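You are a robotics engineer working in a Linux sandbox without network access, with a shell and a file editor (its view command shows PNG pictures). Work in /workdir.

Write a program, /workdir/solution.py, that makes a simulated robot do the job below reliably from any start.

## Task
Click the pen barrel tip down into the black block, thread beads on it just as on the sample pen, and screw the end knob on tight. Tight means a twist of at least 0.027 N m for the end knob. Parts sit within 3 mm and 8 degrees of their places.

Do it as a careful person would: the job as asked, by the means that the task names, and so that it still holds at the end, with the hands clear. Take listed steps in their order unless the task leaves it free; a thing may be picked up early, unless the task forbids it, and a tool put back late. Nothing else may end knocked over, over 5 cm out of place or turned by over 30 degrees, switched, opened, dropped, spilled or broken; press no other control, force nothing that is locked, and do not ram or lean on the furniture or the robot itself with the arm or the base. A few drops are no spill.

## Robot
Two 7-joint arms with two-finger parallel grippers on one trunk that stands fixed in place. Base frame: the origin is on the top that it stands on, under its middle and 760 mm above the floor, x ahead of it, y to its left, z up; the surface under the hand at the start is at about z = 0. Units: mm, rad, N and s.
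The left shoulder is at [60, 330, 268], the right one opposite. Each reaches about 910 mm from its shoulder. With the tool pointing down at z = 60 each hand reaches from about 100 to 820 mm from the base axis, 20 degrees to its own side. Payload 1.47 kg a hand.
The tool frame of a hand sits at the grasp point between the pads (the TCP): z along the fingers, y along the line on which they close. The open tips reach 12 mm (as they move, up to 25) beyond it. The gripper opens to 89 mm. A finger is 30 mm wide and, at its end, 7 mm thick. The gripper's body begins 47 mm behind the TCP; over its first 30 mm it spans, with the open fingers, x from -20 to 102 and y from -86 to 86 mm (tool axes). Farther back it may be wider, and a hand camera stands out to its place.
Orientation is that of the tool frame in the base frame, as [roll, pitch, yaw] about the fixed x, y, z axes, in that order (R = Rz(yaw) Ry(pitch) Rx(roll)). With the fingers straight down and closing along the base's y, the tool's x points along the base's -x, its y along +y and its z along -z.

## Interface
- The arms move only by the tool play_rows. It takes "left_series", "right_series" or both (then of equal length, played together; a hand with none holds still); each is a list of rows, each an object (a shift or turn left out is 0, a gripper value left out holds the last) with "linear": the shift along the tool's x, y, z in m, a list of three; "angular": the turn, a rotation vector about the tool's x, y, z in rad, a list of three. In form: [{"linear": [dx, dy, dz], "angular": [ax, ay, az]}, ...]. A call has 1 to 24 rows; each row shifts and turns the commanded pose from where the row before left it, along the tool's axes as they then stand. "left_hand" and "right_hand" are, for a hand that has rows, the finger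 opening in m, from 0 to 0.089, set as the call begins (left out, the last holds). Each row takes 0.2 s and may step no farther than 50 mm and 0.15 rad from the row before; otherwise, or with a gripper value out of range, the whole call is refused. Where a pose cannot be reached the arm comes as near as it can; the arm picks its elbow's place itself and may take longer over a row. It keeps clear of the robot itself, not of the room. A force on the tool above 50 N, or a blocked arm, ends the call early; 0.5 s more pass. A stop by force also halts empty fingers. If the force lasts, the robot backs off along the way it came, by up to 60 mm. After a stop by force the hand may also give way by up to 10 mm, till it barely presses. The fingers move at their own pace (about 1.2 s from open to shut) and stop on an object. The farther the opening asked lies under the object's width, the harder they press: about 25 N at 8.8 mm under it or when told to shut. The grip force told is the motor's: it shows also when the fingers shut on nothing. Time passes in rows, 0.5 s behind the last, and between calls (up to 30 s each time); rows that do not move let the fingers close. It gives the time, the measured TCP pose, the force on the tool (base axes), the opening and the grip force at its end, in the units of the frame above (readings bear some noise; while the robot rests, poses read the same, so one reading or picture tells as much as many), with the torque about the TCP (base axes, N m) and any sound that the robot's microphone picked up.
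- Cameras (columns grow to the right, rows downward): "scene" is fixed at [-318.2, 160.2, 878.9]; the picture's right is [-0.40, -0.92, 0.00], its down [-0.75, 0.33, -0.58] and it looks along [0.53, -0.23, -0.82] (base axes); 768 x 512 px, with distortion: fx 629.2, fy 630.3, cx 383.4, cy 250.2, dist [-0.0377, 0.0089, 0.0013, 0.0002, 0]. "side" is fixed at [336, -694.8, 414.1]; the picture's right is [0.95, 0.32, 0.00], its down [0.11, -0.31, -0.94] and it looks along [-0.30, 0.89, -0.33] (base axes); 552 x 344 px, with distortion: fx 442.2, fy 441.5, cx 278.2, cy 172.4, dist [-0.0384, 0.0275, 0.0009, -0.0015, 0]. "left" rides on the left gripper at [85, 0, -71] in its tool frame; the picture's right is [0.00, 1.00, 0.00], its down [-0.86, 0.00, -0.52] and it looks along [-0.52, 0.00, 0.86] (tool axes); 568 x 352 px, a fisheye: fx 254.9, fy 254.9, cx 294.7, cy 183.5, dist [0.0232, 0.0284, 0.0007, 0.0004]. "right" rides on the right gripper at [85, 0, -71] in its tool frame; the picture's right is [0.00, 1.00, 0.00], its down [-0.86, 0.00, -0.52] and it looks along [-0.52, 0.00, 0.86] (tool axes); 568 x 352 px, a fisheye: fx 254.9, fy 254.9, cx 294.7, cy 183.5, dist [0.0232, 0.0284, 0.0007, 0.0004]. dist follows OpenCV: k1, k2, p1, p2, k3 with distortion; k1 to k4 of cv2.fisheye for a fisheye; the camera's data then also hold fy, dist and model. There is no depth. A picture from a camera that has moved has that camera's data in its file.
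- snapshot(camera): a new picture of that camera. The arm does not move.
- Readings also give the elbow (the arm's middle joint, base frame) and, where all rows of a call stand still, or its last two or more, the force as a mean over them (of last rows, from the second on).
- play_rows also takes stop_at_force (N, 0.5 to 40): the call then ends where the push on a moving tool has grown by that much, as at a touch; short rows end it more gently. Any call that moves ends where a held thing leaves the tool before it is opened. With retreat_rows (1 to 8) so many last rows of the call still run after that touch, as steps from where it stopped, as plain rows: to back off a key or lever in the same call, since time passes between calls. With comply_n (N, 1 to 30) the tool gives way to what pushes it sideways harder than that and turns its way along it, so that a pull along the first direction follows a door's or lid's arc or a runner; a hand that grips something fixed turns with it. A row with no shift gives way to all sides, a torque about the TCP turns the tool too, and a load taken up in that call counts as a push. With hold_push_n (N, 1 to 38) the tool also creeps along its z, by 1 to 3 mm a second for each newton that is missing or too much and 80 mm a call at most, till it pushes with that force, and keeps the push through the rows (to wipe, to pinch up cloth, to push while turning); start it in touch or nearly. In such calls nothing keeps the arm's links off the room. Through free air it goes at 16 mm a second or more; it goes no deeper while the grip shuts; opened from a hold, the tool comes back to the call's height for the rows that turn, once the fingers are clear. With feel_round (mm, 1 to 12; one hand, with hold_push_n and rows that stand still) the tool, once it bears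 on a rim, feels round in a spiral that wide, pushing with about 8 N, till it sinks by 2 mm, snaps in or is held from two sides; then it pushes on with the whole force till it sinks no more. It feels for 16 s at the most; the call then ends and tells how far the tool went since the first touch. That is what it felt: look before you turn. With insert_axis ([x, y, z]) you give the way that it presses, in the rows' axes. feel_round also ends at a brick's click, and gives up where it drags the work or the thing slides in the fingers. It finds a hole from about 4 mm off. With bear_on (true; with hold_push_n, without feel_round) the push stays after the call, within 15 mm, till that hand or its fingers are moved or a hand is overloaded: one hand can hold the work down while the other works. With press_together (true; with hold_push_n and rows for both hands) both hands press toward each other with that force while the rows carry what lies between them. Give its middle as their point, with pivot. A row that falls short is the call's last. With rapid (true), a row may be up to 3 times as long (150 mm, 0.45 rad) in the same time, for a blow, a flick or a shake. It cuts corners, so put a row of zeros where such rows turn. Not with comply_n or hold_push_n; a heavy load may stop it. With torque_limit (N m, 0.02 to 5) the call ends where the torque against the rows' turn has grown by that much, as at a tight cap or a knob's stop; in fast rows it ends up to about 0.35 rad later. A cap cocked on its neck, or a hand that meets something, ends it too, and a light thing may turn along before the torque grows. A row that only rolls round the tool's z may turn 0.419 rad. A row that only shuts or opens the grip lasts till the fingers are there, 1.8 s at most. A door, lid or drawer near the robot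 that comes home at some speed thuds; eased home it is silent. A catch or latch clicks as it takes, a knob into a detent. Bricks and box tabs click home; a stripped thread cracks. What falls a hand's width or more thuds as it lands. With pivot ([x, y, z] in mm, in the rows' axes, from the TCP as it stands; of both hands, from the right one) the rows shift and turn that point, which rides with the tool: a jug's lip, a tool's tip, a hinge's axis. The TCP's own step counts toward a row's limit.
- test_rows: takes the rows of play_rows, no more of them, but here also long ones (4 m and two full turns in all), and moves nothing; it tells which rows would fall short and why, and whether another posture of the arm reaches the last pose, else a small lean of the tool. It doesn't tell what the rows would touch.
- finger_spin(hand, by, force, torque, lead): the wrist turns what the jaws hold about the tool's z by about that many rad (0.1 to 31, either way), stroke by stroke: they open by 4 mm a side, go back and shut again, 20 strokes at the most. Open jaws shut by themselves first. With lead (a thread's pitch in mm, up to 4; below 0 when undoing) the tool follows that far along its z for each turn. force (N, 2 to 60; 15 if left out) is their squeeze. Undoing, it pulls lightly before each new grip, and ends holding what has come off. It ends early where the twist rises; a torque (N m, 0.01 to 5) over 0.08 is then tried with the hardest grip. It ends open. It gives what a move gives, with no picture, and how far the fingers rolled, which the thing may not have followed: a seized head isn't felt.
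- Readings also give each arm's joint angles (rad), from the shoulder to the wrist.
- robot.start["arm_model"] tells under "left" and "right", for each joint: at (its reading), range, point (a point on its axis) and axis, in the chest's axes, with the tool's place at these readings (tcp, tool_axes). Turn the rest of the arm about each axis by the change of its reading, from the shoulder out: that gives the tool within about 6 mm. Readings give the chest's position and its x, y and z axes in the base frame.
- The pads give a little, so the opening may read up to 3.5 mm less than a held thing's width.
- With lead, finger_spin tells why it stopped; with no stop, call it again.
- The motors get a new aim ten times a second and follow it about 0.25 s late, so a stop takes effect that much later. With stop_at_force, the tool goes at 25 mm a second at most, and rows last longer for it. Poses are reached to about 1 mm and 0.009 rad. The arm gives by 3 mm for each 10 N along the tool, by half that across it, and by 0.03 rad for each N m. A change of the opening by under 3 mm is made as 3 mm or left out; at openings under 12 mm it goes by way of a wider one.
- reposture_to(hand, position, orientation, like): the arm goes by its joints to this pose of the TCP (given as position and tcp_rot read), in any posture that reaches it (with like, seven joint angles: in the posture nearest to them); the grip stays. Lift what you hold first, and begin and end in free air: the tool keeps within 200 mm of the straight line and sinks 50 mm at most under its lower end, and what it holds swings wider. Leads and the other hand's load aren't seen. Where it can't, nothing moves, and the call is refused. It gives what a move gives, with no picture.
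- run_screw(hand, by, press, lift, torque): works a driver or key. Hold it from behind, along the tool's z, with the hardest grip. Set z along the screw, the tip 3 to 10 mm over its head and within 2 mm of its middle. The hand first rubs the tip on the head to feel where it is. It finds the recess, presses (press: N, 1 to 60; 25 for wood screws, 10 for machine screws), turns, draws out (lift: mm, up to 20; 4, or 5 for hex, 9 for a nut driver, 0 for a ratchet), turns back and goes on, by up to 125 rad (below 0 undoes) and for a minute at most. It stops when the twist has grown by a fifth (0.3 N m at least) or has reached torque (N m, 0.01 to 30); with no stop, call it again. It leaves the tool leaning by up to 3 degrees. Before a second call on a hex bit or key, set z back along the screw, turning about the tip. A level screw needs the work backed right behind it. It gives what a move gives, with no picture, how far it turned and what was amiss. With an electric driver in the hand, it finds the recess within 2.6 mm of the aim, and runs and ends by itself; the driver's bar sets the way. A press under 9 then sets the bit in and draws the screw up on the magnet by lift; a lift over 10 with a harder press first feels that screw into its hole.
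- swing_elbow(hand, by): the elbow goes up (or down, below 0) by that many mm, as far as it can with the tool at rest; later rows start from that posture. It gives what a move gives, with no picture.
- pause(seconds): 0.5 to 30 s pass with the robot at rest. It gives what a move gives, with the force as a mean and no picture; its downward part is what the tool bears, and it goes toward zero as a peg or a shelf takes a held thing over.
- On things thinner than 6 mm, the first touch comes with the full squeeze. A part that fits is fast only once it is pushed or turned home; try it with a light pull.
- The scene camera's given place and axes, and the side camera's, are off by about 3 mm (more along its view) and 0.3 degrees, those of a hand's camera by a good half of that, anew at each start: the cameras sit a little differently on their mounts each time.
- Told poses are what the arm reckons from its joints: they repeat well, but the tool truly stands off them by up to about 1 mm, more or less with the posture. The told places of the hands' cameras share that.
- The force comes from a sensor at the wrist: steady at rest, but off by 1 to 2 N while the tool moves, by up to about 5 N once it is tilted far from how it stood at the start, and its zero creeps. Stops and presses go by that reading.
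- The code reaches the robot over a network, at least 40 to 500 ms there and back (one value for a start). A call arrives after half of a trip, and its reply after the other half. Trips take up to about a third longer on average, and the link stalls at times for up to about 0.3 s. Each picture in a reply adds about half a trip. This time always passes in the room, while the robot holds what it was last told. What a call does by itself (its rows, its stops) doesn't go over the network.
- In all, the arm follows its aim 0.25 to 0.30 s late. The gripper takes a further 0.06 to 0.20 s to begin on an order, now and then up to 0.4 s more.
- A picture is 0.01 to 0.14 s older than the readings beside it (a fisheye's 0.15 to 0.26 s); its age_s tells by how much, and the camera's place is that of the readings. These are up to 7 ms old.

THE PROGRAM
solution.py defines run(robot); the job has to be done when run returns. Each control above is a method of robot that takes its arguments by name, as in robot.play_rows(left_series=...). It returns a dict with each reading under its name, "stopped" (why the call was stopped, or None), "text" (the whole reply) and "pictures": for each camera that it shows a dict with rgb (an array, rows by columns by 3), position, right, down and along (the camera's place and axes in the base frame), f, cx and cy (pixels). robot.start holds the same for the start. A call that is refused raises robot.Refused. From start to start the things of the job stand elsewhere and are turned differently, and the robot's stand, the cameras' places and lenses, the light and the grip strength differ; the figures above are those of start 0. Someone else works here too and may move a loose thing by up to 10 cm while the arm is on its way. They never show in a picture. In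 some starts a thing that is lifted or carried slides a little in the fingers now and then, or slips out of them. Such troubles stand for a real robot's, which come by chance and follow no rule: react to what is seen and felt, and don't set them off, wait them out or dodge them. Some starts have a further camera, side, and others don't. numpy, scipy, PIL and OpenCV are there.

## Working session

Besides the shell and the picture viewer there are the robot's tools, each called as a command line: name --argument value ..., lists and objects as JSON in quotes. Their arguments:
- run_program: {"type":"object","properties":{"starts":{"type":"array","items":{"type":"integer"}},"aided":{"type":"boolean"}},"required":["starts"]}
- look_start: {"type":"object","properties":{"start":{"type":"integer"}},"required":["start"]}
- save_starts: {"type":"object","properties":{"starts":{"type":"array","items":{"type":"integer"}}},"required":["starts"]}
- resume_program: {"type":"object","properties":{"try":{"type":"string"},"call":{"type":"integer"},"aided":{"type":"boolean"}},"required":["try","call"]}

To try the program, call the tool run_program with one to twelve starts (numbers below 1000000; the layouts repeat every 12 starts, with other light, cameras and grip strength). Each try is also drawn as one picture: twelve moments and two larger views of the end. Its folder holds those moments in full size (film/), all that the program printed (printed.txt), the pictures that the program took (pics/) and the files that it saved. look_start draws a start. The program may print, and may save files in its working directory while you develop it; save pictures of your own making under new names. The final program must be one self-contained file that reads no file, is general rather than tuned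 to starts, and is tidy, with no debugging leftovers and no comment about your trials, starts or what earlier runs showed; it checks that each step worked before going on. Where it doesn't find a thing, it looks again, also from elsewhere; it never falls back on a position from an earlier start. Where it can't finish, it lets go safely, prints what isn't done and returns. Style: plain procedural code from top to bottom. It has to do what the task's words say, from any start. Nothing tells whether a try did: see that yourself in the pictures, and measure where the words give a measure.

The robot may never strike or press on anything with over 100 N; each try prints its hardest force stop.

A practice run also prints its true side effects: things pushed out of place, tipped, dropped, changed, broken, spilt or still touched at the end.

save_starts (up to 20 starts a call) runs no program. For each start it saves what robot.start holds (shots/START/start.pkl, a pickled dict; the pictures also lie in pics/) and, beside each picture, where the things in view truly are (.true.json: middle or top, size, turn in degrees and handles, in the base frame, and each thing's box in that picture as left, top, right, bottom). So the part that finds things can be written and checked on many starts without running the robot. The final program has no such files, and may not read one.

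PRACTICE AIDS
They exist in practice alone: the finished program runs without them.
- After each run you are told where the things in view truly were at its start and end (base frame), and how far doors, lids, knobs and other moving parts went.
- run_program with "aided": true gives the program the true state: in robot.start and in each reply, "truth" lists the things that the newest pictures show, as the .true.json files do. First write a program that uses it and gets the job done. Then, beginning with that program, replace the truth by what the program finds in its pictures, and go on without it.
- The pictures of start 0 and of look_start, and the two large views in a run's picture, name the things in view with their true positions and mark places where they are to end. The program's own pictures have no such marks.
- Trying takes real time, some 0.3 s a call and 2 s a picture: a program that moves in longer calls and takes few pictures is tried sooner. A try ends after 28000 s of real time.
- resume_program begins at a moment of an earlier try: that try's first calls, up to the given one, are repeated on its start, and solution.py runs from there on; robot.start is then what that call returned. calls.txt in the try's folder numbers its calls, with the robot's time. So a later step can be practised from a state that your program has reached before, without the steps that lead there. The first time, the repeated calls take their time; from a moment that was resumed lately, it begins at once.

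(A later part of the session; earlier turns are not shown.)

```bash
cd /workdir && cat src/g_things.py src/h_rod.py src/i_read.py src/j_barrel.py src/k_loose.py src/l_look.py
```

```text
# ---------------------------------------------------------------- seeing the sample, the block and the barrel

BLOCK_HALF, BLOCK_TOP = 35.0, 48.0
MAT_HALF = np.array([83.0, 63.0, 3.0])
SHOULDER, STACK_TOP, ROD_TOP = 97.5, 175.5, 181.0  # heights on a pen that stands in its holder


def lattice(xs, ys, z):
    """Points of a level grid, indexed by x and y."""
    return np.stack(np.meshgrid(xs, ys, [z], indexing="ij"), -1)[:, :, 0].astype(float)


def in_sight(view, points):
    """Whether points fall into the part of the picture that the gripper leaves free."""
    u, v = np.moveaxis(project(view, points) - view["middle"], -1, 0)
    rows, columns = view["lab"].shape[:2]
    between = np.abs(u) < (view["gap"] / 2 - 3) * 1.75
    beside = np.abs(u) > view["gap"] * 1.3 + 35
    free = (v < 18) | (between & (v < 140)) | (beside & (v < 85))
    return free & (v > 4 - view["middle"][1]) & (np.abs(u + view["middle"][0] - columns / 2) < columns / 2 - 4) & (np.hypot(u, v) < 280)


def peaks(ratings, size, count):
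    """Indices of the highest local maxima."""
    tops = np.argwhere(ratings == ndimage.maximum_filter(ratings, size))
    return [tuple(i) for i in tops[np.argsort(-ratings[tuple(tops.T)])][:count]]


def upright_pen_rating(views, feet, top):
    """How much a column over each foot stands out, and in the same colours, in the views that show it."""
    points = feet[:, None] + np.outer(np.linspace(55, top - 2, 24), UP)
    middles, contrasts = [], []
    for view in views:
        across = unit(np.cross(points - view["eye"], UP))
        left, a, b, right = (colours(view, project(view, points + across * d)) for d in (-11, -3.5, 3.5, 11))
        middles.append((a + b) / 2)
        contrasts.append(np.sqrt(np.minimum(np.linalg.norm(a - left, axis=-1), np.linalg.norm(b - right, axis=-1))))
    sights = [in_sight(view, points) for view in views]
    pairs = [(np.minimum(contrasts[i], contrasts[k]) - 0.5 * np.sqrt(np.linalg.norm(middles[i] - middles[k], axis=-1)),
              sights[i] & sights[k]) for i in range(len(views)) for k in range(i)]
    return (sum(rating * both for rating, both in pairs) / np.maximum(sum(both for _, both in pairs), 1)).mean(-1)


def find_upright_pen(views, top, apart_from=(0, 0, 0)):
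    """The foot of an upright pen that is thick up to a height, and how plainly it shows."""
    feet = lattice(np.arange(-20, 400, 4), np.arange(-280, 280, 4), 0).reshape(-1, 3)
    feet = feet[(trunk_distance(feet + 100 * UP) > 30) & (np.linalg.norm(feet - apart_from, axis=1) > 50)]
    ratings = np.concatenate([upright_pen_rating(views, feet[k:k + 2000], top) for k in range(0, len(feet), 2000)])
    foot = feet[ratings.argmax()]
    offset, rating = search(lambda x: upright_pen_rating(views, foot + x @ np.eye(3)[:2], top), [0, 0], 4, 1, 1)
    return foot + [*offset, 0], rating


def placed(points, poses):
    """Points turned about z and shifted, for rows of x, y, z and yaw."""
    turns = Rotation.from_euler("z", poses[:, 3:], degrees=True).as_matrix()
    return np.einsum("nab,mb->nma", turns, points) + poses[:, None, :3]


def rectangle(half):
    """The sides of a level rectangle, clockwise."""
    corners = np.array([[1, 1, 0], [1, -1, 0], [-1, -1, 0], [-1, 1, 0], [1, 1, 0]]) * half
    return list(zip(corners, corners[1:]))


def hole_contrast(view, middles):
    points, along = circle(6.5, UP)
    return dark_edge(view, middles[:, None] + points, along, 1.5)


def fit_block(views, guess, span):
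    """The middle of the block's top and its yaw, and how plainly the dark square and its hole show."""
    points, along = lines(rectangle([BLOCK_HALF, BLOCK_HALF, 0]), 8)

    def rate(poses):
        outline, turned = placed(points, poses), placed(along, poses * [0, 0, 0, 1])
        square = np.mean([dark_edge(view, outline, turned, 1.5) for view in views], 0)
        hole = np.mean([hole_contrast(view, poses[:, :3]) for view in views], 0)
        return square + np.maximum(np.minimum(hole, 2 * square), 0)

    best, rating = search(rate, [*guess[:2], BLOCK_TOP, 0], [span, span, 0, 45], [2, 2, 1, 5])
    return best[:3], best[3], rating


def hole_corner(view, top, yaw):
    """The azimuth of a corner of the six-sided hole, which points at one of the block's sides."""
    angles = np.arange(0, 360, 5)
    rim = top + np.multiply.outer(np.arange(5.5, 8.1, 0.5), [heading(yaw + angle) for angle in angles])
    light = colours(view, project(view, rim))[..., 0].mean(0)
    return yaw if light @ np.cos(np.radians(6 * angles)) < 0 else yaw + 90


def find_block(views):
    points = lattice(np.arange(0, 380, 2), np.arange(-280, 280, 2), BLOCK_TOP)
    out = 2 * np.hypot(*np.mgrid[-15:16, -15:16])
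    hole, top = out <= 4, (out >= 10) & (out <= 30)
    guesses = []
    for view in views:
        light = np.log(colours(view, project(view, points))[..., 0] + 8)
        inner, mean = (cv2.filter2D(light, -1, k / k.sum()) for k in (hole, top))
        spread = np.sqrt(np.maximum(cv2.filter2D(light ** 2, -1, top / top.sum()) - mean ** 2, 0))
        ratings = mean - inner - 2 * spread - np.maximum(mean - 4, 0)
        guesses += [points[i] for i in peaks(ratings - 9 * (~in_sight(view, points) | (trunk_distance(points) < 25)), 15, 3)]
    fits = [fit_block([view for view in views if in_sight(view, guess)] or views, guess, 4) for guess in guesses]
    return max(fits, key=lambda fit: fit[2])


def fit_mat(views, guess, span):
    """The middle of the bead board's top and its yaw, as x, y, z, yaw; and how plainly its grey felt ends at its outline."""
    points, along = lines(rectangle(MAT_HALF - 2), 10)

    def rate(poses):
        outline, turned = placed(points, poses), placed(along, poses * [0, 0, 0, 1])
        steps = [signed_root(changes(view, outline, turned, 2)[0][..., 2]) for view in views]
        sights = [in_sight(view, outline) for view in views]
        return (np.sum(np.multiply(steps, sights), 0) / np.maximum(np.sum(sights, 0), 1)).mean(-1)

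    return search(rate, guess, span, [4, 4, 1, 5])


def find_mat(views):
    points = lattice(np.arange(-150, 380, 4), np.arange(-330, 330, 4), MAT_TOP)
    grey = seen = 0
    for view in views:
        lab, sight = colours(view, project(view, points)), in_sight(view, points)
        even = np.linalg.norm(np.gradient(lab, axis=(0, 1)), axis=(0, -1)) < 6
        grey += sight * even * (np.hypot(lab[..., 1], lab[..., 2]) < 0.27 * (lab[..., 0] + 16)) * (lab[..., 0] > 33)
        seen += sight
    share = (grey / np.maximum(seen, 1)) ** 2 * (trunk_distance(points) > 0)
    fits = [fit_mat(views, [*points[i], 0], [16, 16, 0, 90]) for i in peaks(ndimage.gaussian_filter(share, 10), 15, 3)]
    return max(fits, key=lambda fit: fit[1])


ROD = 1.5  # radius of the barrel's rod


def fit_rod_tip(view, guess, span, bare):
    """The middle of the upright rod's end, at the guess' height, and how plainly it shows; bare is the rod's free length."""
    side = ROD * unit(np.cross(guess - view["eye"], UP))
    disc = circle(ROD - 0.15, UP, 16)
    shank = lines([[s - UP, s - min(bare, 14) * UP] for s in (side, -side)], 1)
    beyond = lines([[s + 3.5 * UP, s + 7 * UP] for s in (side, -side)], 1)

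    def rate(offsets):
        tips = (guess + offsets @ np.eye(3)[:2])[:, None]
        end, below, above = (edge(view, tips + points, along) for points, along in (disc, shank, beyond))
        return 0.5 * end + 0.5 * below - 0.3 * np.maximum(above, 0)

    offset, rating = search(rate, [0, 0], span, 0.4)
    return guess + [*offset, 0], rating


KNOB_TINT = np.array([82.0, 3.0, 10.0])  # bare steel


def pen_axis(view, foot):
    """The foot of an upright pen, set right across the line of sight by the edges of its barrel."""
    side = unit(np.cross(foot - view["eye"], UP))
    points, along = lines([[foot + d * side + 62 * UP, foot + d * side + 92 * UP] for d in (-6, 6)], 1.5)
    offset, _ = search(lambda x: edge(view, points + x[:, None] * side, along, 1.5), [0], 5, 0.5, 1)
    return foot + offset * side


def read_pen(views, foot, top):
    """The beads of an upright pen, from its barrel up to about a height: a list of (kind, tint)."""
    heights = np.arange(SHOULDER - 2.5, top + 2.6, 0.5)
    ratings, tints = {}, {}
    for kind in ("round", "spacer"):
        levels = np.arange(0.25 - HALF[kind], HALF[kind], 0.5)
        radii = np.interp(levels, PROFILE[kind][:, 1], PROFILE[kind][:, 0])
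        outline, fronts = 0, []
        for view in views:
            middles = (pen_axis(view, foot) + np.outer(heights + HALF[kind], UP))[:, None]
            front = unit((view["eye"] - foot) * [1, 1, 0])
            for turn in (-90, -30, -15, 0, 15, 30, 90):
                points = np.outer(levels, UP) + np.outer(radii, about_z(turn) @ front)
                if abs(turn) == 90:
                    outline += edge(view, middles + points, unit(np.gradient(points, axis=0))) / (2 * len(views))
                else:
                    fronts.append(colours(view, project(view, middles + points)))
        rows = np.median(fronts, 0) * [0.4, 1, 1]
        uneven = np.sqrt(np.linalg.norm(rows - np.median(rows, 1, keepdims=True), axis=-1)).mean(-1)
        ratings[kind] = outline - uneven
        tints[kind] = [tint(patch[:, 2:-2]) for patch in np.swapaxes(fronts, 0, 1)]
    seams = 0
    for view in views:
        front = pen_axis(view, foot) + 6 * unit((view["eye"] - foot) * [1, 1, 0])
        below, above = (colours(view, project(view, front + np.outer(heights + d, UP))) for d in (-1.5, 1.5))
        seams += 2 * (np.sqrt(np.linalg.norm((above - below) * [0.4, 1, 1], axis=-1)) - 4) / len(views)
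    usual = np.percentile(ratings["round"], 60)
    best = [(seam if k <= 10 else -np.inf, []) for k, seam in enumerate(seams)]
    for k in range(len(heights)):
        for kind in ratings:
            for steps in round(4 * HALF[kind]) + np.array([-1, 0, 1]):
                if k + steps < len(heights):
                    rating = best[k][0] + (ratings[kind][k] - usual) * 2 * HALF[kind] + seams[k + steps] - 3
                    if rating > best[k + steps][0]:
                        best[k + steps] = (rating, best[k][1] + [(kind, tints[kind][k])])
    return max(best[-11:], key=lambda entry: entry[0])[1]


# Half of the barrel's outline, as (distance along its axis toward the rod, radius), from the place where it is held.
BARREL_OUTLINE = np.array([[[-51, 3], [-41, 6]], [[-41, 6], [26.5, 6]], [[26.5, 6], [26.5, 2]], [[30, ROD], [108, ROD]]])
BARREL_TIP = 60.5  # from where it is held


def lilac(lab):
    return lab[..., 1] - lab[..., 2]


def fit_barrel(views, guess, span):
    """The place to hold a lying barrel and the azimuth of its rod, as x, y, z, azimuth; and how plainly it shows."""
    halves = [np.insert(BARREL_OUTLINE * [1, sign], 2, 0, axis=2) for sign in (1, -1)]
    points, along = lines(np.concatenate(halves), 3)
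    ends = np.abs(along[:, 1]) > 0.1
    middle = np.outer(np.arange(-36, 24, 4), [1, 0, 0])

    def rate(poses):
        total = 0
        for view in views:
            outline, turned = placed(points, poses), placed(along, poses * [0, 0, 0, 1])
            total += edge(view, outline[:, ~ends], turned[:, ~ends], 1.2) + 0.3 * edge(view, outline[:, ends], turned[:, ends], 1.2)
            body, past, before = (lilac(colours(view, project(view, placed(part, poses)))).mean(-1)
                                  for part in (middle, middle[:2] + [66, 0, 0], middle[:2] + [55, 0, 0]))
            total += np.clip(body, -30, 10) / 40 + np.clip(before - past, 0, 40) / 80
        return total / len(views)

    return search(rate, guess, span, [2, 2, 3.25, 2])


def find_barrel(views):
    fits = []
    points = lattice(np.arange(-150, 380, 2), np.arange(-330, 330, 2), 13)
    for view in views:
        shade = ndimage.gaussian_filter(lilac(colours(view, project(view, points))), 0.7)
        ridge = (shade - ndimage.grey_opening(shade, (13, 13)) > 15) & (shade > 0) & in_sight(view, points)
        labels, count = ndimage.label(ndimage.binary_closing(ridge, iterations=2))
        for label in np.flatnonzero(np.bincount(labels.ravel())[1:] > 80) + 1:
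            spot = points[labels == label]
            _, spread, axes = np.linalg.svd(spot - spot.mean(0), full_matrices=False)
            length, width = spread[:2] * np.sqrt(12 / len(spot))
            if 40 < length < 100 and width < 22:
                fits += [fit_barrel([view], [*(spot.mean(0) + 8 * way)[:2], 13, azimuth(way)], [6, 6, 0, 4]) + (view,)
                         for way in (axes[0], -axes[0])]
    best = (None, -np.inf)
    for guess, _, view in sorted(fits, key=lambda fit: -fit[1])[:4]:
        seeing = [v for v in views if in_sight(v, guess[:3])]
        for height in (6, 19.5):
            place = guess[:3] + (guess[:3] - view["eye"]) * (height - guess[2]) / (guess[2] - view["eye"][2])
            best = max(best, fit_barrel(seeing, [*place, guess[3]], [2, 2, 0, 2]), key=lambda fit: fit[1])
    return best


def examine(views, guess, span, floor):
    """A loose part near a guess: its best fit as each kind, its foot and its tint."""
    fits = {kind: fit_part(views, kind, np.array([*guess[:2], floor + HALF[kind]]), span) for kind in PROFILE}
    middle, rating = max(fits.values(), key=lambda fit: fit[1])
    return {"fits": fits, "foot": np.array([*middle[:2], floor]), "rating": rating, "tint": part_tint(views, middle)}


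def floor_under(points, mat):
    """The height of the mat or of the table under points."""
    return np.where(box_distance(points * [1, 1, 0] + 3 * UP, mat[:3] - 3 * UP, MAT_HALF, mat[3]) < 0, MAT_TOP, 0)


def find_parts(views, middle, half, mat):
    """The loose parts within half of a place, in x and y."""
    ratings = 0
    for height in (3, 7):
        points = lattice(middle[0] + np.arange(-half, half), middle[1] + np.arange(-half, half), height)
        points[..., 2] += floor_under(points, mat)
        sights = [in_sight(view, points) for view in views]
        ratings = np.maximum(ratings, sum(roundness(view, points) * s for view, s in zip(views, sights)) / np.maximum(sum(sights), 1))
    ratings *= np.min([trunk_distance(points)] + [box_distance(points, *box) for box in ROOM.values()], 0) > 4
    parts = [examine([view for view, s in zip(views, sights) if s[i]] or views, points[i], 3, floor_under(points[i], mat))
             for i in peaks(ratings, 13, 20) if ratings[i] > 0.45]
    return [part for part in parts if part["rating"] > 0.7]


def misfit(wanted, part):
    """How badly a part matches a wanted (kind, tint)."""
    kind, colour = wanted
    rating = part["fits"][kind][1]
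    return np.linalg.norm(colour - part["tint"]) / 20 + 1.5 * (part["rating"] - rating) + 2 * max(1.4 - rating, 0)


def match(wanted, parts):
    """For each wanted (kind, tint) the part that is to be it, or None."""
    costs = np.full((len(wanted), len(parts) + len(wanted)), WORST_MISFIT)
    costs[:, :len(parts)] = [[misfit(one, part) for part in parts] for one in wanted]
    return [parts[k] if k < len(parts) else None for k in linear_sum_assignment(costs)[1]]


# ---------------------------------------------------------------- looking the work over

WORK = {}  # what has been found: the places of the mat, the block and the rod's tip, and the loose parts


def view_of(hand, picture):
    place, axes = pose(hand)
    if gap(hand) > 88:
        MOUNT[hand] = max(MOUNT.get(hand, (None, -np.inf)), find_mount(picture, place, axes), key=lambda fit: fit[1])
    return make_view(picture, place, axes, MOUNT[hand][0], gap(hand))


def look(robot, hand):
    robot.pause(seconds=0.5)
    return view_of(hand, note(robot.snapshot(camera=hand))["pictures"][hand])


def looking_at(target, distance, toward, slant, aside):
    """The tool pose whose camera has a target amid its free view, from an azimuth and slanting off the vertical."""
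    axes = tool_axes(toward, slant - 13)
    eye = target + distance * (np.sin(np.radians(slant)) * heading(toward) + np.cos(np.radians(slant)) * UP)
    return eye - axes @ [85, aside, -71], axes


def view_from(robot, hand, target, distance, azimuths, slant, aside=0):
    """Look at a target from the best of some sides, farther off if need be. Gives a list of one view, or of none."""
    for farther in (0, 40, 90):
        poses = [looking_at(target, distance + farther, toward, slant, aside) for toward in azimuths]
        way = go(robot, hand, [[(place + max(290 - place[2], 0) * UP, axes), (place, axes)] for place, axes in poses], least=19)
        if way:
            move(robot, hand, *way[1])
            view = look(robot, hand)
            move(robot, hand, *way[0])
            return [view]
    return []


def overview(robot, attempt):
    """Views of the whole work place; each attempt takes them from other sides."""
    park(robot, "left")
    set_fingers(robot, "right", 89)
    turn = (0, 15, -15)[attempt % 3]
    sides = [([150, -40, 0], 410, (170, 180, 190), 0), ([120, 20, 0], 470, (-30, -22), 42), ([120, 40, 0], 470, (22, 14), 42)]
    return [view for target, distance, azimuths, slant in sides
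            for view in view_from(robot, "right", np.array(target, float), distance, np.add(azimuths, turn), slant)]


def set_block(top, yaw):
    WORK["block"] = (top, yaw)
    ROOM["block"] = (top * [1, 1, 0.5], np.array([BLOCK_HALF, BLOCK_HALF, BLOCK_TOP / 2]), yaw)


def find_layout(robot):
    """Find the sample, the block, the mat and the barrel."""
    ROOM["unseen"] = (np.array([220, 0, 100]), np.array([200, 240, 100]), 0)
    for attempt in range(3):
        views = overview(robot, attempt)
        if len(views) < 2:
            continue
        foot, sample_rating = find_upright_pen(views, STACK_TOP)
        top, yaw, block_rating = find_block(views)
        mat, mat_rating = find_mat(views)
        log('layout', foot, sample_rating, top, yaw, block_rating, mat, mat_rating)  #DEV
        if sample_rating > 1.5 and block_rating > 3.5 and mat_rating > 2.4:
            del ROOM["unseen"]
            ROOM["sample"] = (foot + 95 * UP, np.array([8, 8, 95]), 0)
            ROOM["stand"] = (foot + 24 * UP, np.array([32, 32, 24]), 0)
            set_block(top, yaw)
            WORK.update(sample=foot, mat=mat, barrel=find_barrel(views))
            return
    raise Trouble("the sample pen, the block or the mat is not to be seen")


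def side_views(robot, foot, attempt):
    """Two views of an upright pen from its side."""
    turn = (0, -25, 20)[attempt % 3]
    return [view for azimuths in ((-50, -40, -30), (0, 10, -10))
            for view in view_from(robot, "right", foot * [1, 1, 0] + 140 * UP, 180, np.add(azimuths, turn), 75)]


def survey(robot, attempt):
    """Find the mat anew, and the loose parts on it and round it, from above and from two sides."""
    middle, turn = WORK["mat"][:3], 40 * attempt
    views = view_from(robot, "right", middle, 240, np.arange(0, 360, 30) + turn / 4, 0)
    for azimuths in (np.arange(-150, -59, 30), np.arange(-30, 91, 30)):
        views += view_from(robot, "right", middle, 240, azimuths + turn, 20)
    if not views:
        raise Trouble("the hand cannot get over the mat")
    mat, rating = max(fit_mat(views, WORK["mat"], [8, 8, 0, 5]), find_mat(views), key=lambda fit: fit[1])
    log('mat', mat, rating)  #DEV
    if rating > 2.4:
        WORK["mat"] = mat
    WORK["parts"] = find_parts(views, WORK["mat"], 140, WORK["mat"])


def read_sample(robot):
    """The parts to put on, as (kind, tint) from the barrel up, once the mat is seen to hold them all."""
    for attempt in range(3):
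        views = side_views(robot, WORK["sample"], attempt)
        if not views:
            continue
        wanted = read_pen(views, WORK["sample"], STACK_TOP) + [("knob", KNOB_TINT)]
        log('sample', ' '.join('%s%d,%d,%d' % (k[0], *t) for k, t in wanted))  #DEV
        survey(robot, attempt)
        log_parts(wanted)  #DEV
        missing = sum(part is None for part in match(wanted, WORK["parts"]))
        if missing == 0 or (attempt == 2 and missing < 3):
            return wanted
    raise Trouble("the loose parts do not match the sample")
```

```bash
cd /workdir && cat src/m_seat.py src/n_pick.py src/o_thread.py
```

```text
# ---------------------------------------------------------------- clicking the barrel into the block

BARREL_OPEN = 25.0
SEAT_DEPTH = 38.0


def barrel_grip(barrel, lean):
    """The tool pose that takes a lying barrel, the camera toward its rod, and where in the tool frame it is then held."""
    lowest = max(barrel[2] - 10.7, 0.8)
    beyond = (barrel[2] - lowest - 15 * np.sin(np.radians(lean))) / np.cos(np.radians(lean))
    axes, held = tool_axes(barrel[3], lean), np.array([0, 0, TIP - beyond])
    return barrel[:3] - axes @ held, axes, held


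def barrel_way(robot, barrel):
    """Bring a hand high over the barrel. Gives the hand and its lean."""
    leans = (15, 25, 35, 5) if barrel[2] > 12 else (8, 0, 14)
    choices = []
    for hand in ("left", "right"):
        for lean in leans:
            place, axes, _ = barrel_grip(barrel, lean)
            way = [(place + 240 * UP, axes), (place, axes)]
            for score, _, _ in plan(hand, [way], BARREL_OPEN, enough=22, other=(PARK, 89))[:1]:
                choices.append((min(score, 15) - 0.01 * len(choices), hand, lean, way))
    log('barrel choices', [(round(c[0]), c[1], c[2]) for c in choices])  #DEV
    for score, hand, lean, way in sorted(choices, key=lambda choice: -choice[0])[:3]:
        park(robot, OTHER[hand])
        open_fingers(robot, hand, BARREL_OPEN)
        if go(robot, hand, [way], least=-2):
            return hand, lean
    raise Trouble("no hand gets at the barrel")


def pick_up_barrel(robot, barrel):
    """Look closely at the barrel and take it. Gives the hand, its lean and the held point; None if that fails."""
    hand, lean = barrel_way(robot, barrel)
    high = pose(hand)
    views = [look(robot, hand)]
    move(robot, hand, barrel_grip(barrel, lean)[0] + 70 * UP)
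    views.append(look(robot, hand))
    found, rating = max((fit_barrel(views, [*barrel[:2], height, barrel[3]], [10, 10, 0, 6]) for height in (6, 19.5)),
                        key=lambda fit: fit[1])
    log('barrel near', found, rating, true_near(found[:3] + 25 * heading(found[3]), ['pen barrel']))  #DEV
    if rating > 3 and found[2] == barrel[2]:
        place, axes, held = barrel_grip(found, lean)
        settle(robot, hand, place + 15 * UP, axes)
        if touch_down(robot, hand, 15, 3):
            shift(robot, hand, 3 * UP)
            shift(robot, hand, -2 * UP)
        if arrived(hand, place, axes, within=4):
            set_fingers(robot, hand, 0)
            if 10 < gap(hand) < 15:
                along = np.arange(-55, 110, 9.0)
                LOAD[hand] = np.c_[held + np.outer(along, heading(found[3]) @ axes), np.where(along < 30, 7, 4)]
            else:
                open_fingers(robot, hand, BARREL_OPEN)
    move(robot, hand, pose(hand)[0] * [1, 1, 0] + high[0] * UP)
    log('barrel held', holds(hand), gap(hand))  #DEV
    WORK["barrel"] = (found, rating if found[2] != barrel[2] else 0)
    return (hand, lean, held) if holds(hand) else None


def locate_block(robot, hand):
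    """Look down at the block, past the held barrel; if it is gone, look for it from higher up."""
    guess = WORK["block"][0]
    for attempt, distance in enumerate((220, 340) * 3 + (220,)):
        views = view_from(robot, hand, guess, distance, np.arange(0, 360, 30) + 7 * attempt, 0, 55)
        top, yaw, rating = find_block(views) if views else (None, 0, 0)
        log('block', top, yaw, rating, true_near(top, ['steel pen block']) if views else '')  #DEV
        if rating > 6 and distance == 220 and np.linalg.norm(top - guess) < 30:
            set_block(top, hole_corner(views[0], top, yaw))
            return
        if rating > (6 if distance == 220 else 3.5):
            guess = top
    raise Trouble("the block is not to be seen")


def feed_barrel(robot, hand, mouth):
    """Feed the barrel down from the tool's height mouth, giving way sideways, till it clicks or jams. Gives which, and the depth."""
    rest = force(hand)
    NOW.pop("heard", None)
    for _ in range(30):
        push, depth = force(hand) - rest, mouth - pose(hand)[0][2]
        if "snap" in NOW.get("heard", ""):
            return True, depth
        if push[2] > np.interp(depth, [10, 14, 23, 26], [6, 14, 14, 26]) or depth > SEAT_DEPTH + 12 or not holds(hand):
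            break
        if shift(robot, hand, push * [0.15, 0.15, 0] - 2.5 * UP):
            break
    log('jam', depth, push)  #DEV
    return depth > SEAT_DEPTH - 3 and push[2] > 26, depth


def stand_barrel(robot, hand, lean, held):
    """Turn the barrel tip down, its corners in line with those of the hole, and click it in. Tells whether that worked."""
    top, corner = WORK["block"]
    by_corners = gap(hand) > 12
    ways = []
    for toward in corner + 30 * by_corners + np.arange(0, 360, 60):
        stops = [(200, 0), (30, 0), (-16, -24), (-SEAT_DEPTH, -24), (-SEAT_DEPTH, 24)]
        turned = [(rise, tool_axes(toward + twist, lean - 90)) for rise, twist in stops]
        ways.append([(top + (BARREL_TIP + rise) * UP - axes @ held, axes) for rise, axes in turned])
    way = go(robot, hand, ways, spare=("block",), least=8) or go(robot, hand, [way[:2] for way in ways], least=8)
    if not way or not holds(hand):
        return False
    (place, axes), clicked = way[1], False
    settle(robot, hand, place, axes)
    view = look(robot, hand)
    offset, rating = search(lambda x: hole_contrast(view, top + x @ np.eye(3)[:2]), [0, 0], 6, 1)
    log('hole', offset, rating, 'gap', gap(hand), 'az', azimuth(axes[:, 2]), corner)  #DEV
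    if rating > 3 and holds(hand) and by_corners == (gap(hand) > 12):
        move(robot, hand, place + [*offset / 2, -26], axes)
        for twist in (0, 12, -12, 24, -24):
            if twist:
                shift(robot, hand, 6 * UP)
                turned = about_z(twist) @ axes
                move(robot, hand, pose(hand)[0] + (pose(hand)[1] - turned) @ held, turned)
            clicked, depth = feed_barrel(robot, hand, place[2] - 30)
            log('feed', clicked, depth, force(hand))  #DEV
            if clicked or not 12 < depth < 25 or not holds(hand):
                break
    if clicked:
        shift(robot, hand, -4 * UP, stop_at_force=12)
    if clicked or not holds(hand):
        open_fingers(robot, hand, 30)
        shift(robot, hand, -60 * unit(pose(hand)[1][:, 2] * [1, 1, 0]))
    shift(robot, hand, (way[0][0][2] - pose(hand)[0][2]) * UP)
    return clicked


def seat_barrel(robot):
    for attempt in range(6):
        barrel, rating = WORK["barrel"]
        log('barrel', barrel, rating)  #DEV
        grip = pick_up_barrel(robot, barrel) if rating > 2.9 else None
        for _ in range(3):
            if grip and holds(grip[0]):
                locate_block(robot, grip[0])
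                if stand_barrel(robot, *grip):
                    set_pen(WORK["block"][0] * [1, 1, 0] + ROD_TOP * UP)
                    return
        if LOAD:
            break
        if WORK["barrel"][1] <= 2.9:
            WORK["barrel"] = find_barrel(overview(robot, attempt))
    raise Trouble("the barrel does not go into the block")


# ---------------------------------------------------------------- picking up the small parts

PART_OPEN = 23.0
GAPS = {"round": (14.0, 17.0), "spacer": (11.0, 13.9), "knob": (11.0, 13.9)}
# Grips, as the hand's lean and the tool x at which the part stands between the finger tips.
UPRIGHT_GRIPS = {"round": [(0, 3), (0, -9), (0, 9)], "spacer": [(0, 3), (0, -8), (0, 8)], "knob": [(0, 0)]}
LEANING_GRIPS = [(0, -9), (12, 11), (20, 11.5), (28, 12.5), (-20, -11.5), (-35, -12.5), (-45, -13)]


def way_down(foot, toward, lean, ahead):
    """Poses high over a standing part, near it, and round it with the finger tips on its floor."""
    axes = tool_axes(toward, lean)
    place = foot + (15 - abs(ahead)) * abs(axes[2, 0]) * UP - axes @ [ahead, 0, TIP]
    aside = lean * heading(toward)
    return [(place + 250 * UP + 2 * aside, axes), (place + 25 * UP + 0.6 * aside, axes), (place, axes)]


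def finger_room(place, axes, others):
    """The room between the fingers, open or shut on a part, and the other parts."""
    balls = np.vstack([hand_balls(PART_OPEN), hand_balls(12)])
    points = place + balls[:, :3] @ axes.T
    return min([(post_distance(points, other["foot"], 8, other["foot"][2] + 13) - balls[:, 3]).min() for other in others] + [99])


def ways_down(foot, grip, others, turn=0.0):
    ways = [way_down(foot, toward + turn, *grip) for toward in np.arange(0, 360, 15)]
    return [way for way in ways if finger_room(*way[-1], others) > 2.5]


def free_spots(near, kind, others):
    """A few free places on the mat, the nearest first, where an upright right hand can take a part."""
    mat = WORK["mat"]
    spots = lattice(*(np.linspace(15 - half, half - 15, 9) for half in MAT_HALF[:2]), 0).reshape(-1, 3) @ about_z(mat[3]).T + mat[:3]
    found = []
    for spot in sorted(spots, key=lambda spot: np.linalg.norm(spot - near)):
        if all(np.linalg.norm(spot - other) > 24 for other in [part["foot"] for part in others] + found + [near]):
            ways = ways_down(spot, UPRIGHT_GRIPS[kind][0], others)
            if ways and any(score > 20 for score, _, _ in plan("right", ways, PART_OPEN, other=(PARK, 89))):
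                found.append(spot)
                if len(found) == 3:
                    break
    return found


def grip_part(robot, hand, way, wanted, part, trusting):
    """From the start of a way down, look at a part again and shut the fingers on it.

    Gives where in the tool frame it is held; or None, with the hand back up."""
    kind = wanted[0]
    foot = part["fits"][kind][0] - HALF[kind] * UP
    move(robot, hand, *way[1])
    if arrived(hand, *way[1]):
        seen = examine([look(robot, hand)], foot, 5, foot[2])
        middle, rating = seen["fits"][kind]
        log('near', kind, middle - foot - HALF[kind] * UP, np.array([f[1] for f in seen['fits'].values()]), seen['tint'].round(), 'misfit', misfit(wanted, seen), true_near(middle))  #DEV
        if misfit(wanted, seen) < WORST_MISFIT + trusting and (rating > 0.95 or trusting):
            offset = (middle - foot) * [1, 1, 0] * (rating > 0.95)
            place, axes = way[2][0] + offset, way[2][1]
            settle(robot, hand, place + 4 * UP, axes)
            if touch_down(robot, hand, 9) and arrived(hand, place, axes, within=3.5):
                floor = (pose(hand)[0] - place) * UP
                shift(robot, hand, 3 * UP)
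                shift(robot, hand, -2 * UP)
                set_fingers(robot, hand, 0)
                held = (foot + offset + floor + HALF[kind] * UP - pose(hand)[0]) @ axes * [1, 0, 1]
                log('grip', gap(hand), held, 'floor', floor[2])  #DEV
                if GAPS[kind][0] < gap(hand) < GAPS[kind][1]:
                    LOAD[hand] = np.array([[*held, HALF[kind]]])
                    return held
                open_fingers(robot, hand, PART_OPEN)
            else: log('no floor', pose(hand)[0] - place)  #DEV
        move(robot, hand, *way[1])
    else: log('short', pose(hand)[0] - way[1][0])  #DEV
    move(robot, hand, *way[0])
    return None


def set_down(robot, hand, way):
    """From near the end of a way down, stand what is held on the floor there, and go up."""
    place, axes = way[2]
    move(robot, hand, place + 6 * UP, axes)
    touch_down(robot, hand, 12)
    shift(robot, hand, 3 * UP)
    shift(robot, hand, -2.5 * UP)
    open_fingers(robot, hand, PART_OPEN)
    move(robot, hand, *way[1])
    move(robot, hand, *way[0])


def bring_out(robot, wanted, part, others, least, attempt):
    """Move a part that an upright right hand cannot get at to a free place. Tells whether a hand tried to."""
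    foot = part["fits"][wanted[0]][0] - HALF[wanted[0]] * UP
    spots = free_spots(foot, wanted[0], others)
    for hand in ("right", "left"):
        for grip in LEANING_GRIPS:
            picks = ways_down(foot, grip, others, 5 * attempt)
            good = {which for score, which, _ in plan(hand, picks, PART_OPEN, other=(PARK, 89)) if score >= least} if picks else []
            ways = []
            for pick in [picks[which] for which in good]:
                for spot in spots:
                    put = [(place + spot - foot, axes) for place, axes in pick]
                    if finger_room(*put[-1], others) > 2.5:
                        ways.append(pick + [(place + 20 * UP, axes) for place, axes in (pick[-1], put[-1])] + put[::-1])
            if ways and any(score >= least for score, _, _ in plan(hand, ways, PART_OPEN, other=(PARK, 89))):
                log('bring out', hand, grip, foot, spots)  #DEV
                park(robot, OTHER[hand])
                open_fingers(robot, hand, PART_OPEN)
                way = go(robot, hand, ways, least=least)
                if way and grip_part(robot, hand, way, wanted, part, attempt > 0) is not None:
                    off = (pose(hand)[0] - way[2][0]) * [1, 1, 0]
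                    move(robot, hand, way[3][0] + off)
                    move(robot, hand, *way[4])
                    set_down(robot, hand, way[:4:-1])
                park(robot, "left")
                return True
    return False


def fetch(robot, still_wanted):
    """Take the first of the parts that are still wanted in an upright right hand and lift it. Gives where it is held."""
    wanted = still_wanted[0]
    kind = wanted[0]
    for attempt in range(7):
        open_fingers(robot, "right", PART_OPEN)
        if attempt or not WORK["parts"]:
            survey(robot, attempt)
            log_parts(still_wanted)  #DEV
        part = match(still_wanted, WORK["parts"])[0]
        if part is None:
            continue
        others = [other for other in WORK["parts"] if other is not part]
        foot = part["fits"][kind][0] - HALF[kind] * UP
        log('fetch', kind, foot, 'attempt', attempt)  #DEV
        for least in (17, 9):
            way = None
            for grip in UPRIGHT_GRIPS[kind]:
                ways = ways_down(foot, grip, others, 5 * attempt)
                way = way or (ways and go(robot, "right", ways, least=least))
            if way or bring_out(robot, wanted, part, others, least, attempt):
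                break
        held = grip_part(robot, "right", way, wanted, part, attempt > 0) if way else None
        if held is not None:
            shift(robot, "right", 25 * UP)
            move(robot, "right", *way[0])
            if holds("right"):
                WORK["parts"] = others
                return held
    raise Trouble(f"the next part ({kind}) cannot be found or taken")


# ---------------------------------------------------------------- threading the beads and screwing the knob on

STANDOFF = 18.0  # from the rod's end up to a held part, while both are looked at


def set_pen(tip):
    WORK["tip"] = tip
    ROOM["pen"] = (tip * [1, 1, 0.5], np.array([8, 8, tip[2] / 2]), 0)


def go_over_rod(robot, point):
    """Stand a point of the upright right hand at the standoff over the rod's end."""
    for azimuths in ([0], [-30, -15, 15, 30], np.arange(45, 316, 15)):
        poses = [(WORK["tip"] + STANDOFF * UP - tool_axes(toward) @ point, tool_axes(toward)) for toward in azimuths]
        ways = [[(place + rise * UP, axes) for rise in (40, 0, -STANDOFF - 30)] for place, axes in poses]
        way = go(robot, "right", ways, spare=("pen",))
        if way:
            settle(robot, "right", *way[1])
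            return
    raise Trouble("the hand cannot get over the rod")


def find_pen_again(robot, level, attempt):
    views = overview(robot, attempt)
    foot, rating = find_upright_pen(views, level, WORK["sample"]) if len(views) > 1 else (None, 0)
    log('pen again', foot, rating)  #DEV
    if rating > 1.5:
        set_block(*fit_block(views, foot, 0)[:2])
        set_pen(foot + WORK["tip"] * UP)


def feel_rod(robot):
    """Touch the rod's end with the shut fingers: that proves the barrel is home and gives the height to work from."""
    park(robot, "left")
    for attempt in range(3):
        set_fingers(robot, "right", 0)
        go_over_rod(robot, [0, 0, TIP])
        shift(robot, "right", (8 - STANDOFF) * UP)
        touched = touch_down(robot, "right", 14)
        height = pose("right")[0][2] - TIP + 0.6
        shift(robot, "right", 50 * UP)
        log('rod', touched, height)  #DEV
        if touched and abs(height - ROD_TOP) < 4:
            set_pen(WORK["tip"] * [1, 1, 0] + height * UP)
            return
        find_pen_again(robot, SHOULDER, attempt)
    raise Trouble("the barrel does not stand home in the block")


def aim(robot, kind, held, level, span):
    """From one picture, the middle of the held part and the rod's end; None for the rod if it is not there."""
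    view = look(robot, "right")
    place, axes = pose("right")
    middle, part_rating = fit_part([view], kind, place + axes @ held, [7, 1.2], plane=axes.T[:2])
    tip, rod_rating = fit_rod_tip(view, WORK["tip"], span, ROD_TOP - level)
    log('aim', kind, (middle - place) @ axes, part_rating, true_near(middle), 'tip', tip - WORK["tip"], rod_rating)  #DEV
    if kind == "knob":
        top, top_rating = fit_part([view], "round", WORK["tip"] - (ROD_TOP - level + HALF["round"]) * UP, span)
        log('top bead', top - WORK["tip"], top_rating, 'tips', np.mean(TIPS, 0) - WORK["tip"], np.std(TIPS, 0))  #DEV
        tip, rod_rating = top * [1, 1, 0] + WORK["tip"] * UP, top_rating
    else: TIPS.append(tip)  #DEV
    return middle, tip if rod_rating > 0.9 else None


def bring_to_rod(robot, kind, held, level, nudge):
    """Bring the held part to just over the rod's end. Tells whether it is there."""
    for attempt in range(3):
        go_over_rod(robot, held + [0, 0, HALF[kind]])
        if not holds("right"):
            return False
        middle, tip = aim(robot, kind, held, level, 4)
        if tip is not None:
            set_pen(tip)
            held[:] = (middle - pose("right")[0]) @ pose("right")[1]
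            shift(robot, "right", tip + (HALF[kind] + 2.5) * UP - middle + [*nudge, 0])
            return holds("right")
        shift(robot, "right", 40 * UP)
        find_pen_again(robot, level, attempt)
    raise Trouble("the rod is not to be seen")


NUDGES = [(0, 0), (0, 0), (1.3, 0), (-1.3, 0), (0, 1.3), (0, -1.3)]


def thread_bead(robot, wanted, held, level):
    """Slide the held bead onto the rod and let it go; level is where it is to rest. Tells whether it is on."""
    kind = wanted[0]
    deepest = min(30, ROD_TOP - level - 1.5)
    for nudge in NUDGES:
        if not bring_to_rod(robot, kind, held, level, nudge):
            return False
        start = pose("right")[0]
        touch_down(robot, "right", 2.5 + 8, 2.5)
        if start[2] - pose("right")[0][2] > 2.5 + 4:
            move(robot, "right", start - (2.5 + deepest) * UP, step=4, stop_at_force=4)
        depth = start[2] - pose("right")[0][2] - 2.5
        log('thread', kind, 'depth', depth, 'of', deepest, gap("right"))  #DEV
        if depth > 6 and holds("right"):
            open_fingers(robot, "right", PART_OPEN)
        move(robot, "right", start + 40 * UP)
        if not holds("right"):
            return bead_is_on(robot, wanted, level)
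    raise Trouble("a bead does not go onto the rod")


def bead_is_on(robot, wanted, level):
    kind = wanted[0]
    view = look(robot, "right")
    middle, rating = fit_part([view], kind, WORK["tip"] - (ROD_TOP - level - HALF[kind]) * UP, 1.5)
    log('on?', kind, rating, part_tint([view], middle).round(), wanted[1].round(), true_near(middle))  #DEV
    return True


def screw_knob(robot, held, level):
    """Start the held knob on the rod's thread and turn it tight. Tells whether it is."""
    if not bring_to_rod(robot, "knob", held, level, (0, 0)):
        return False
    touch_down(robot, "right", 8, 2.5)
    look(robot, "right")
    log('knob down', pose("right")[0], true_near(pose("right")[0] + pose("right")[1] @ held))  #DEV
    place = pose("right")[0] + pose("right")[1] @ (held * [1, 1, 0])
    for k in range(12):
        reply = note(robot.finger_spin(hand="right", by=6, lead=0.5, torque=0.04, force=15))
        log('spin', reply["fingers rolled"], reply["stopped"], pose("right")[0] - place, azimuth(pose("right")[1][:, 0]), NOW["right_moment"])  #DEV
        if reply["stopped"]:
            break
        place = place - 0.5 * UP
        settle(robot, "right", place, tool_axes(azimuth(pose("right")[1][:, 0])))
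    shift(robot, "right", 50 * UP)
    LOAD.clear()
    look(robot, "right")
    log('knob end', true_near(place - 21 * UP))  #DEV
    return True


def run(robot):
    note(robot.start)
    for hand in OTHER:
        view_of(hand, robot.start["pictures"][hand])
    try:
        find_layout(robot)
        wanted = read_sample(robot)
        seat_barrel(robot)
        feel_rod(robot)
        level = SHOULDER
        for k, (kind, _) in enumerate(wanted):
            for attempt in range(4):
                held = fetch(robot, wanted[k:])
                if screw_knob(robot, held, level) if kind == "knob" else thread_bead(robot, wanted[k], held, level):
                    break
                WORK["parts"] = []
            else:
                raise Trouble("a part keeps getting lost")
            level += 2 * HALF[kind]
        park(robot, "right")
    except Trouble as trouble:
        print("Not done:", trouble)
```

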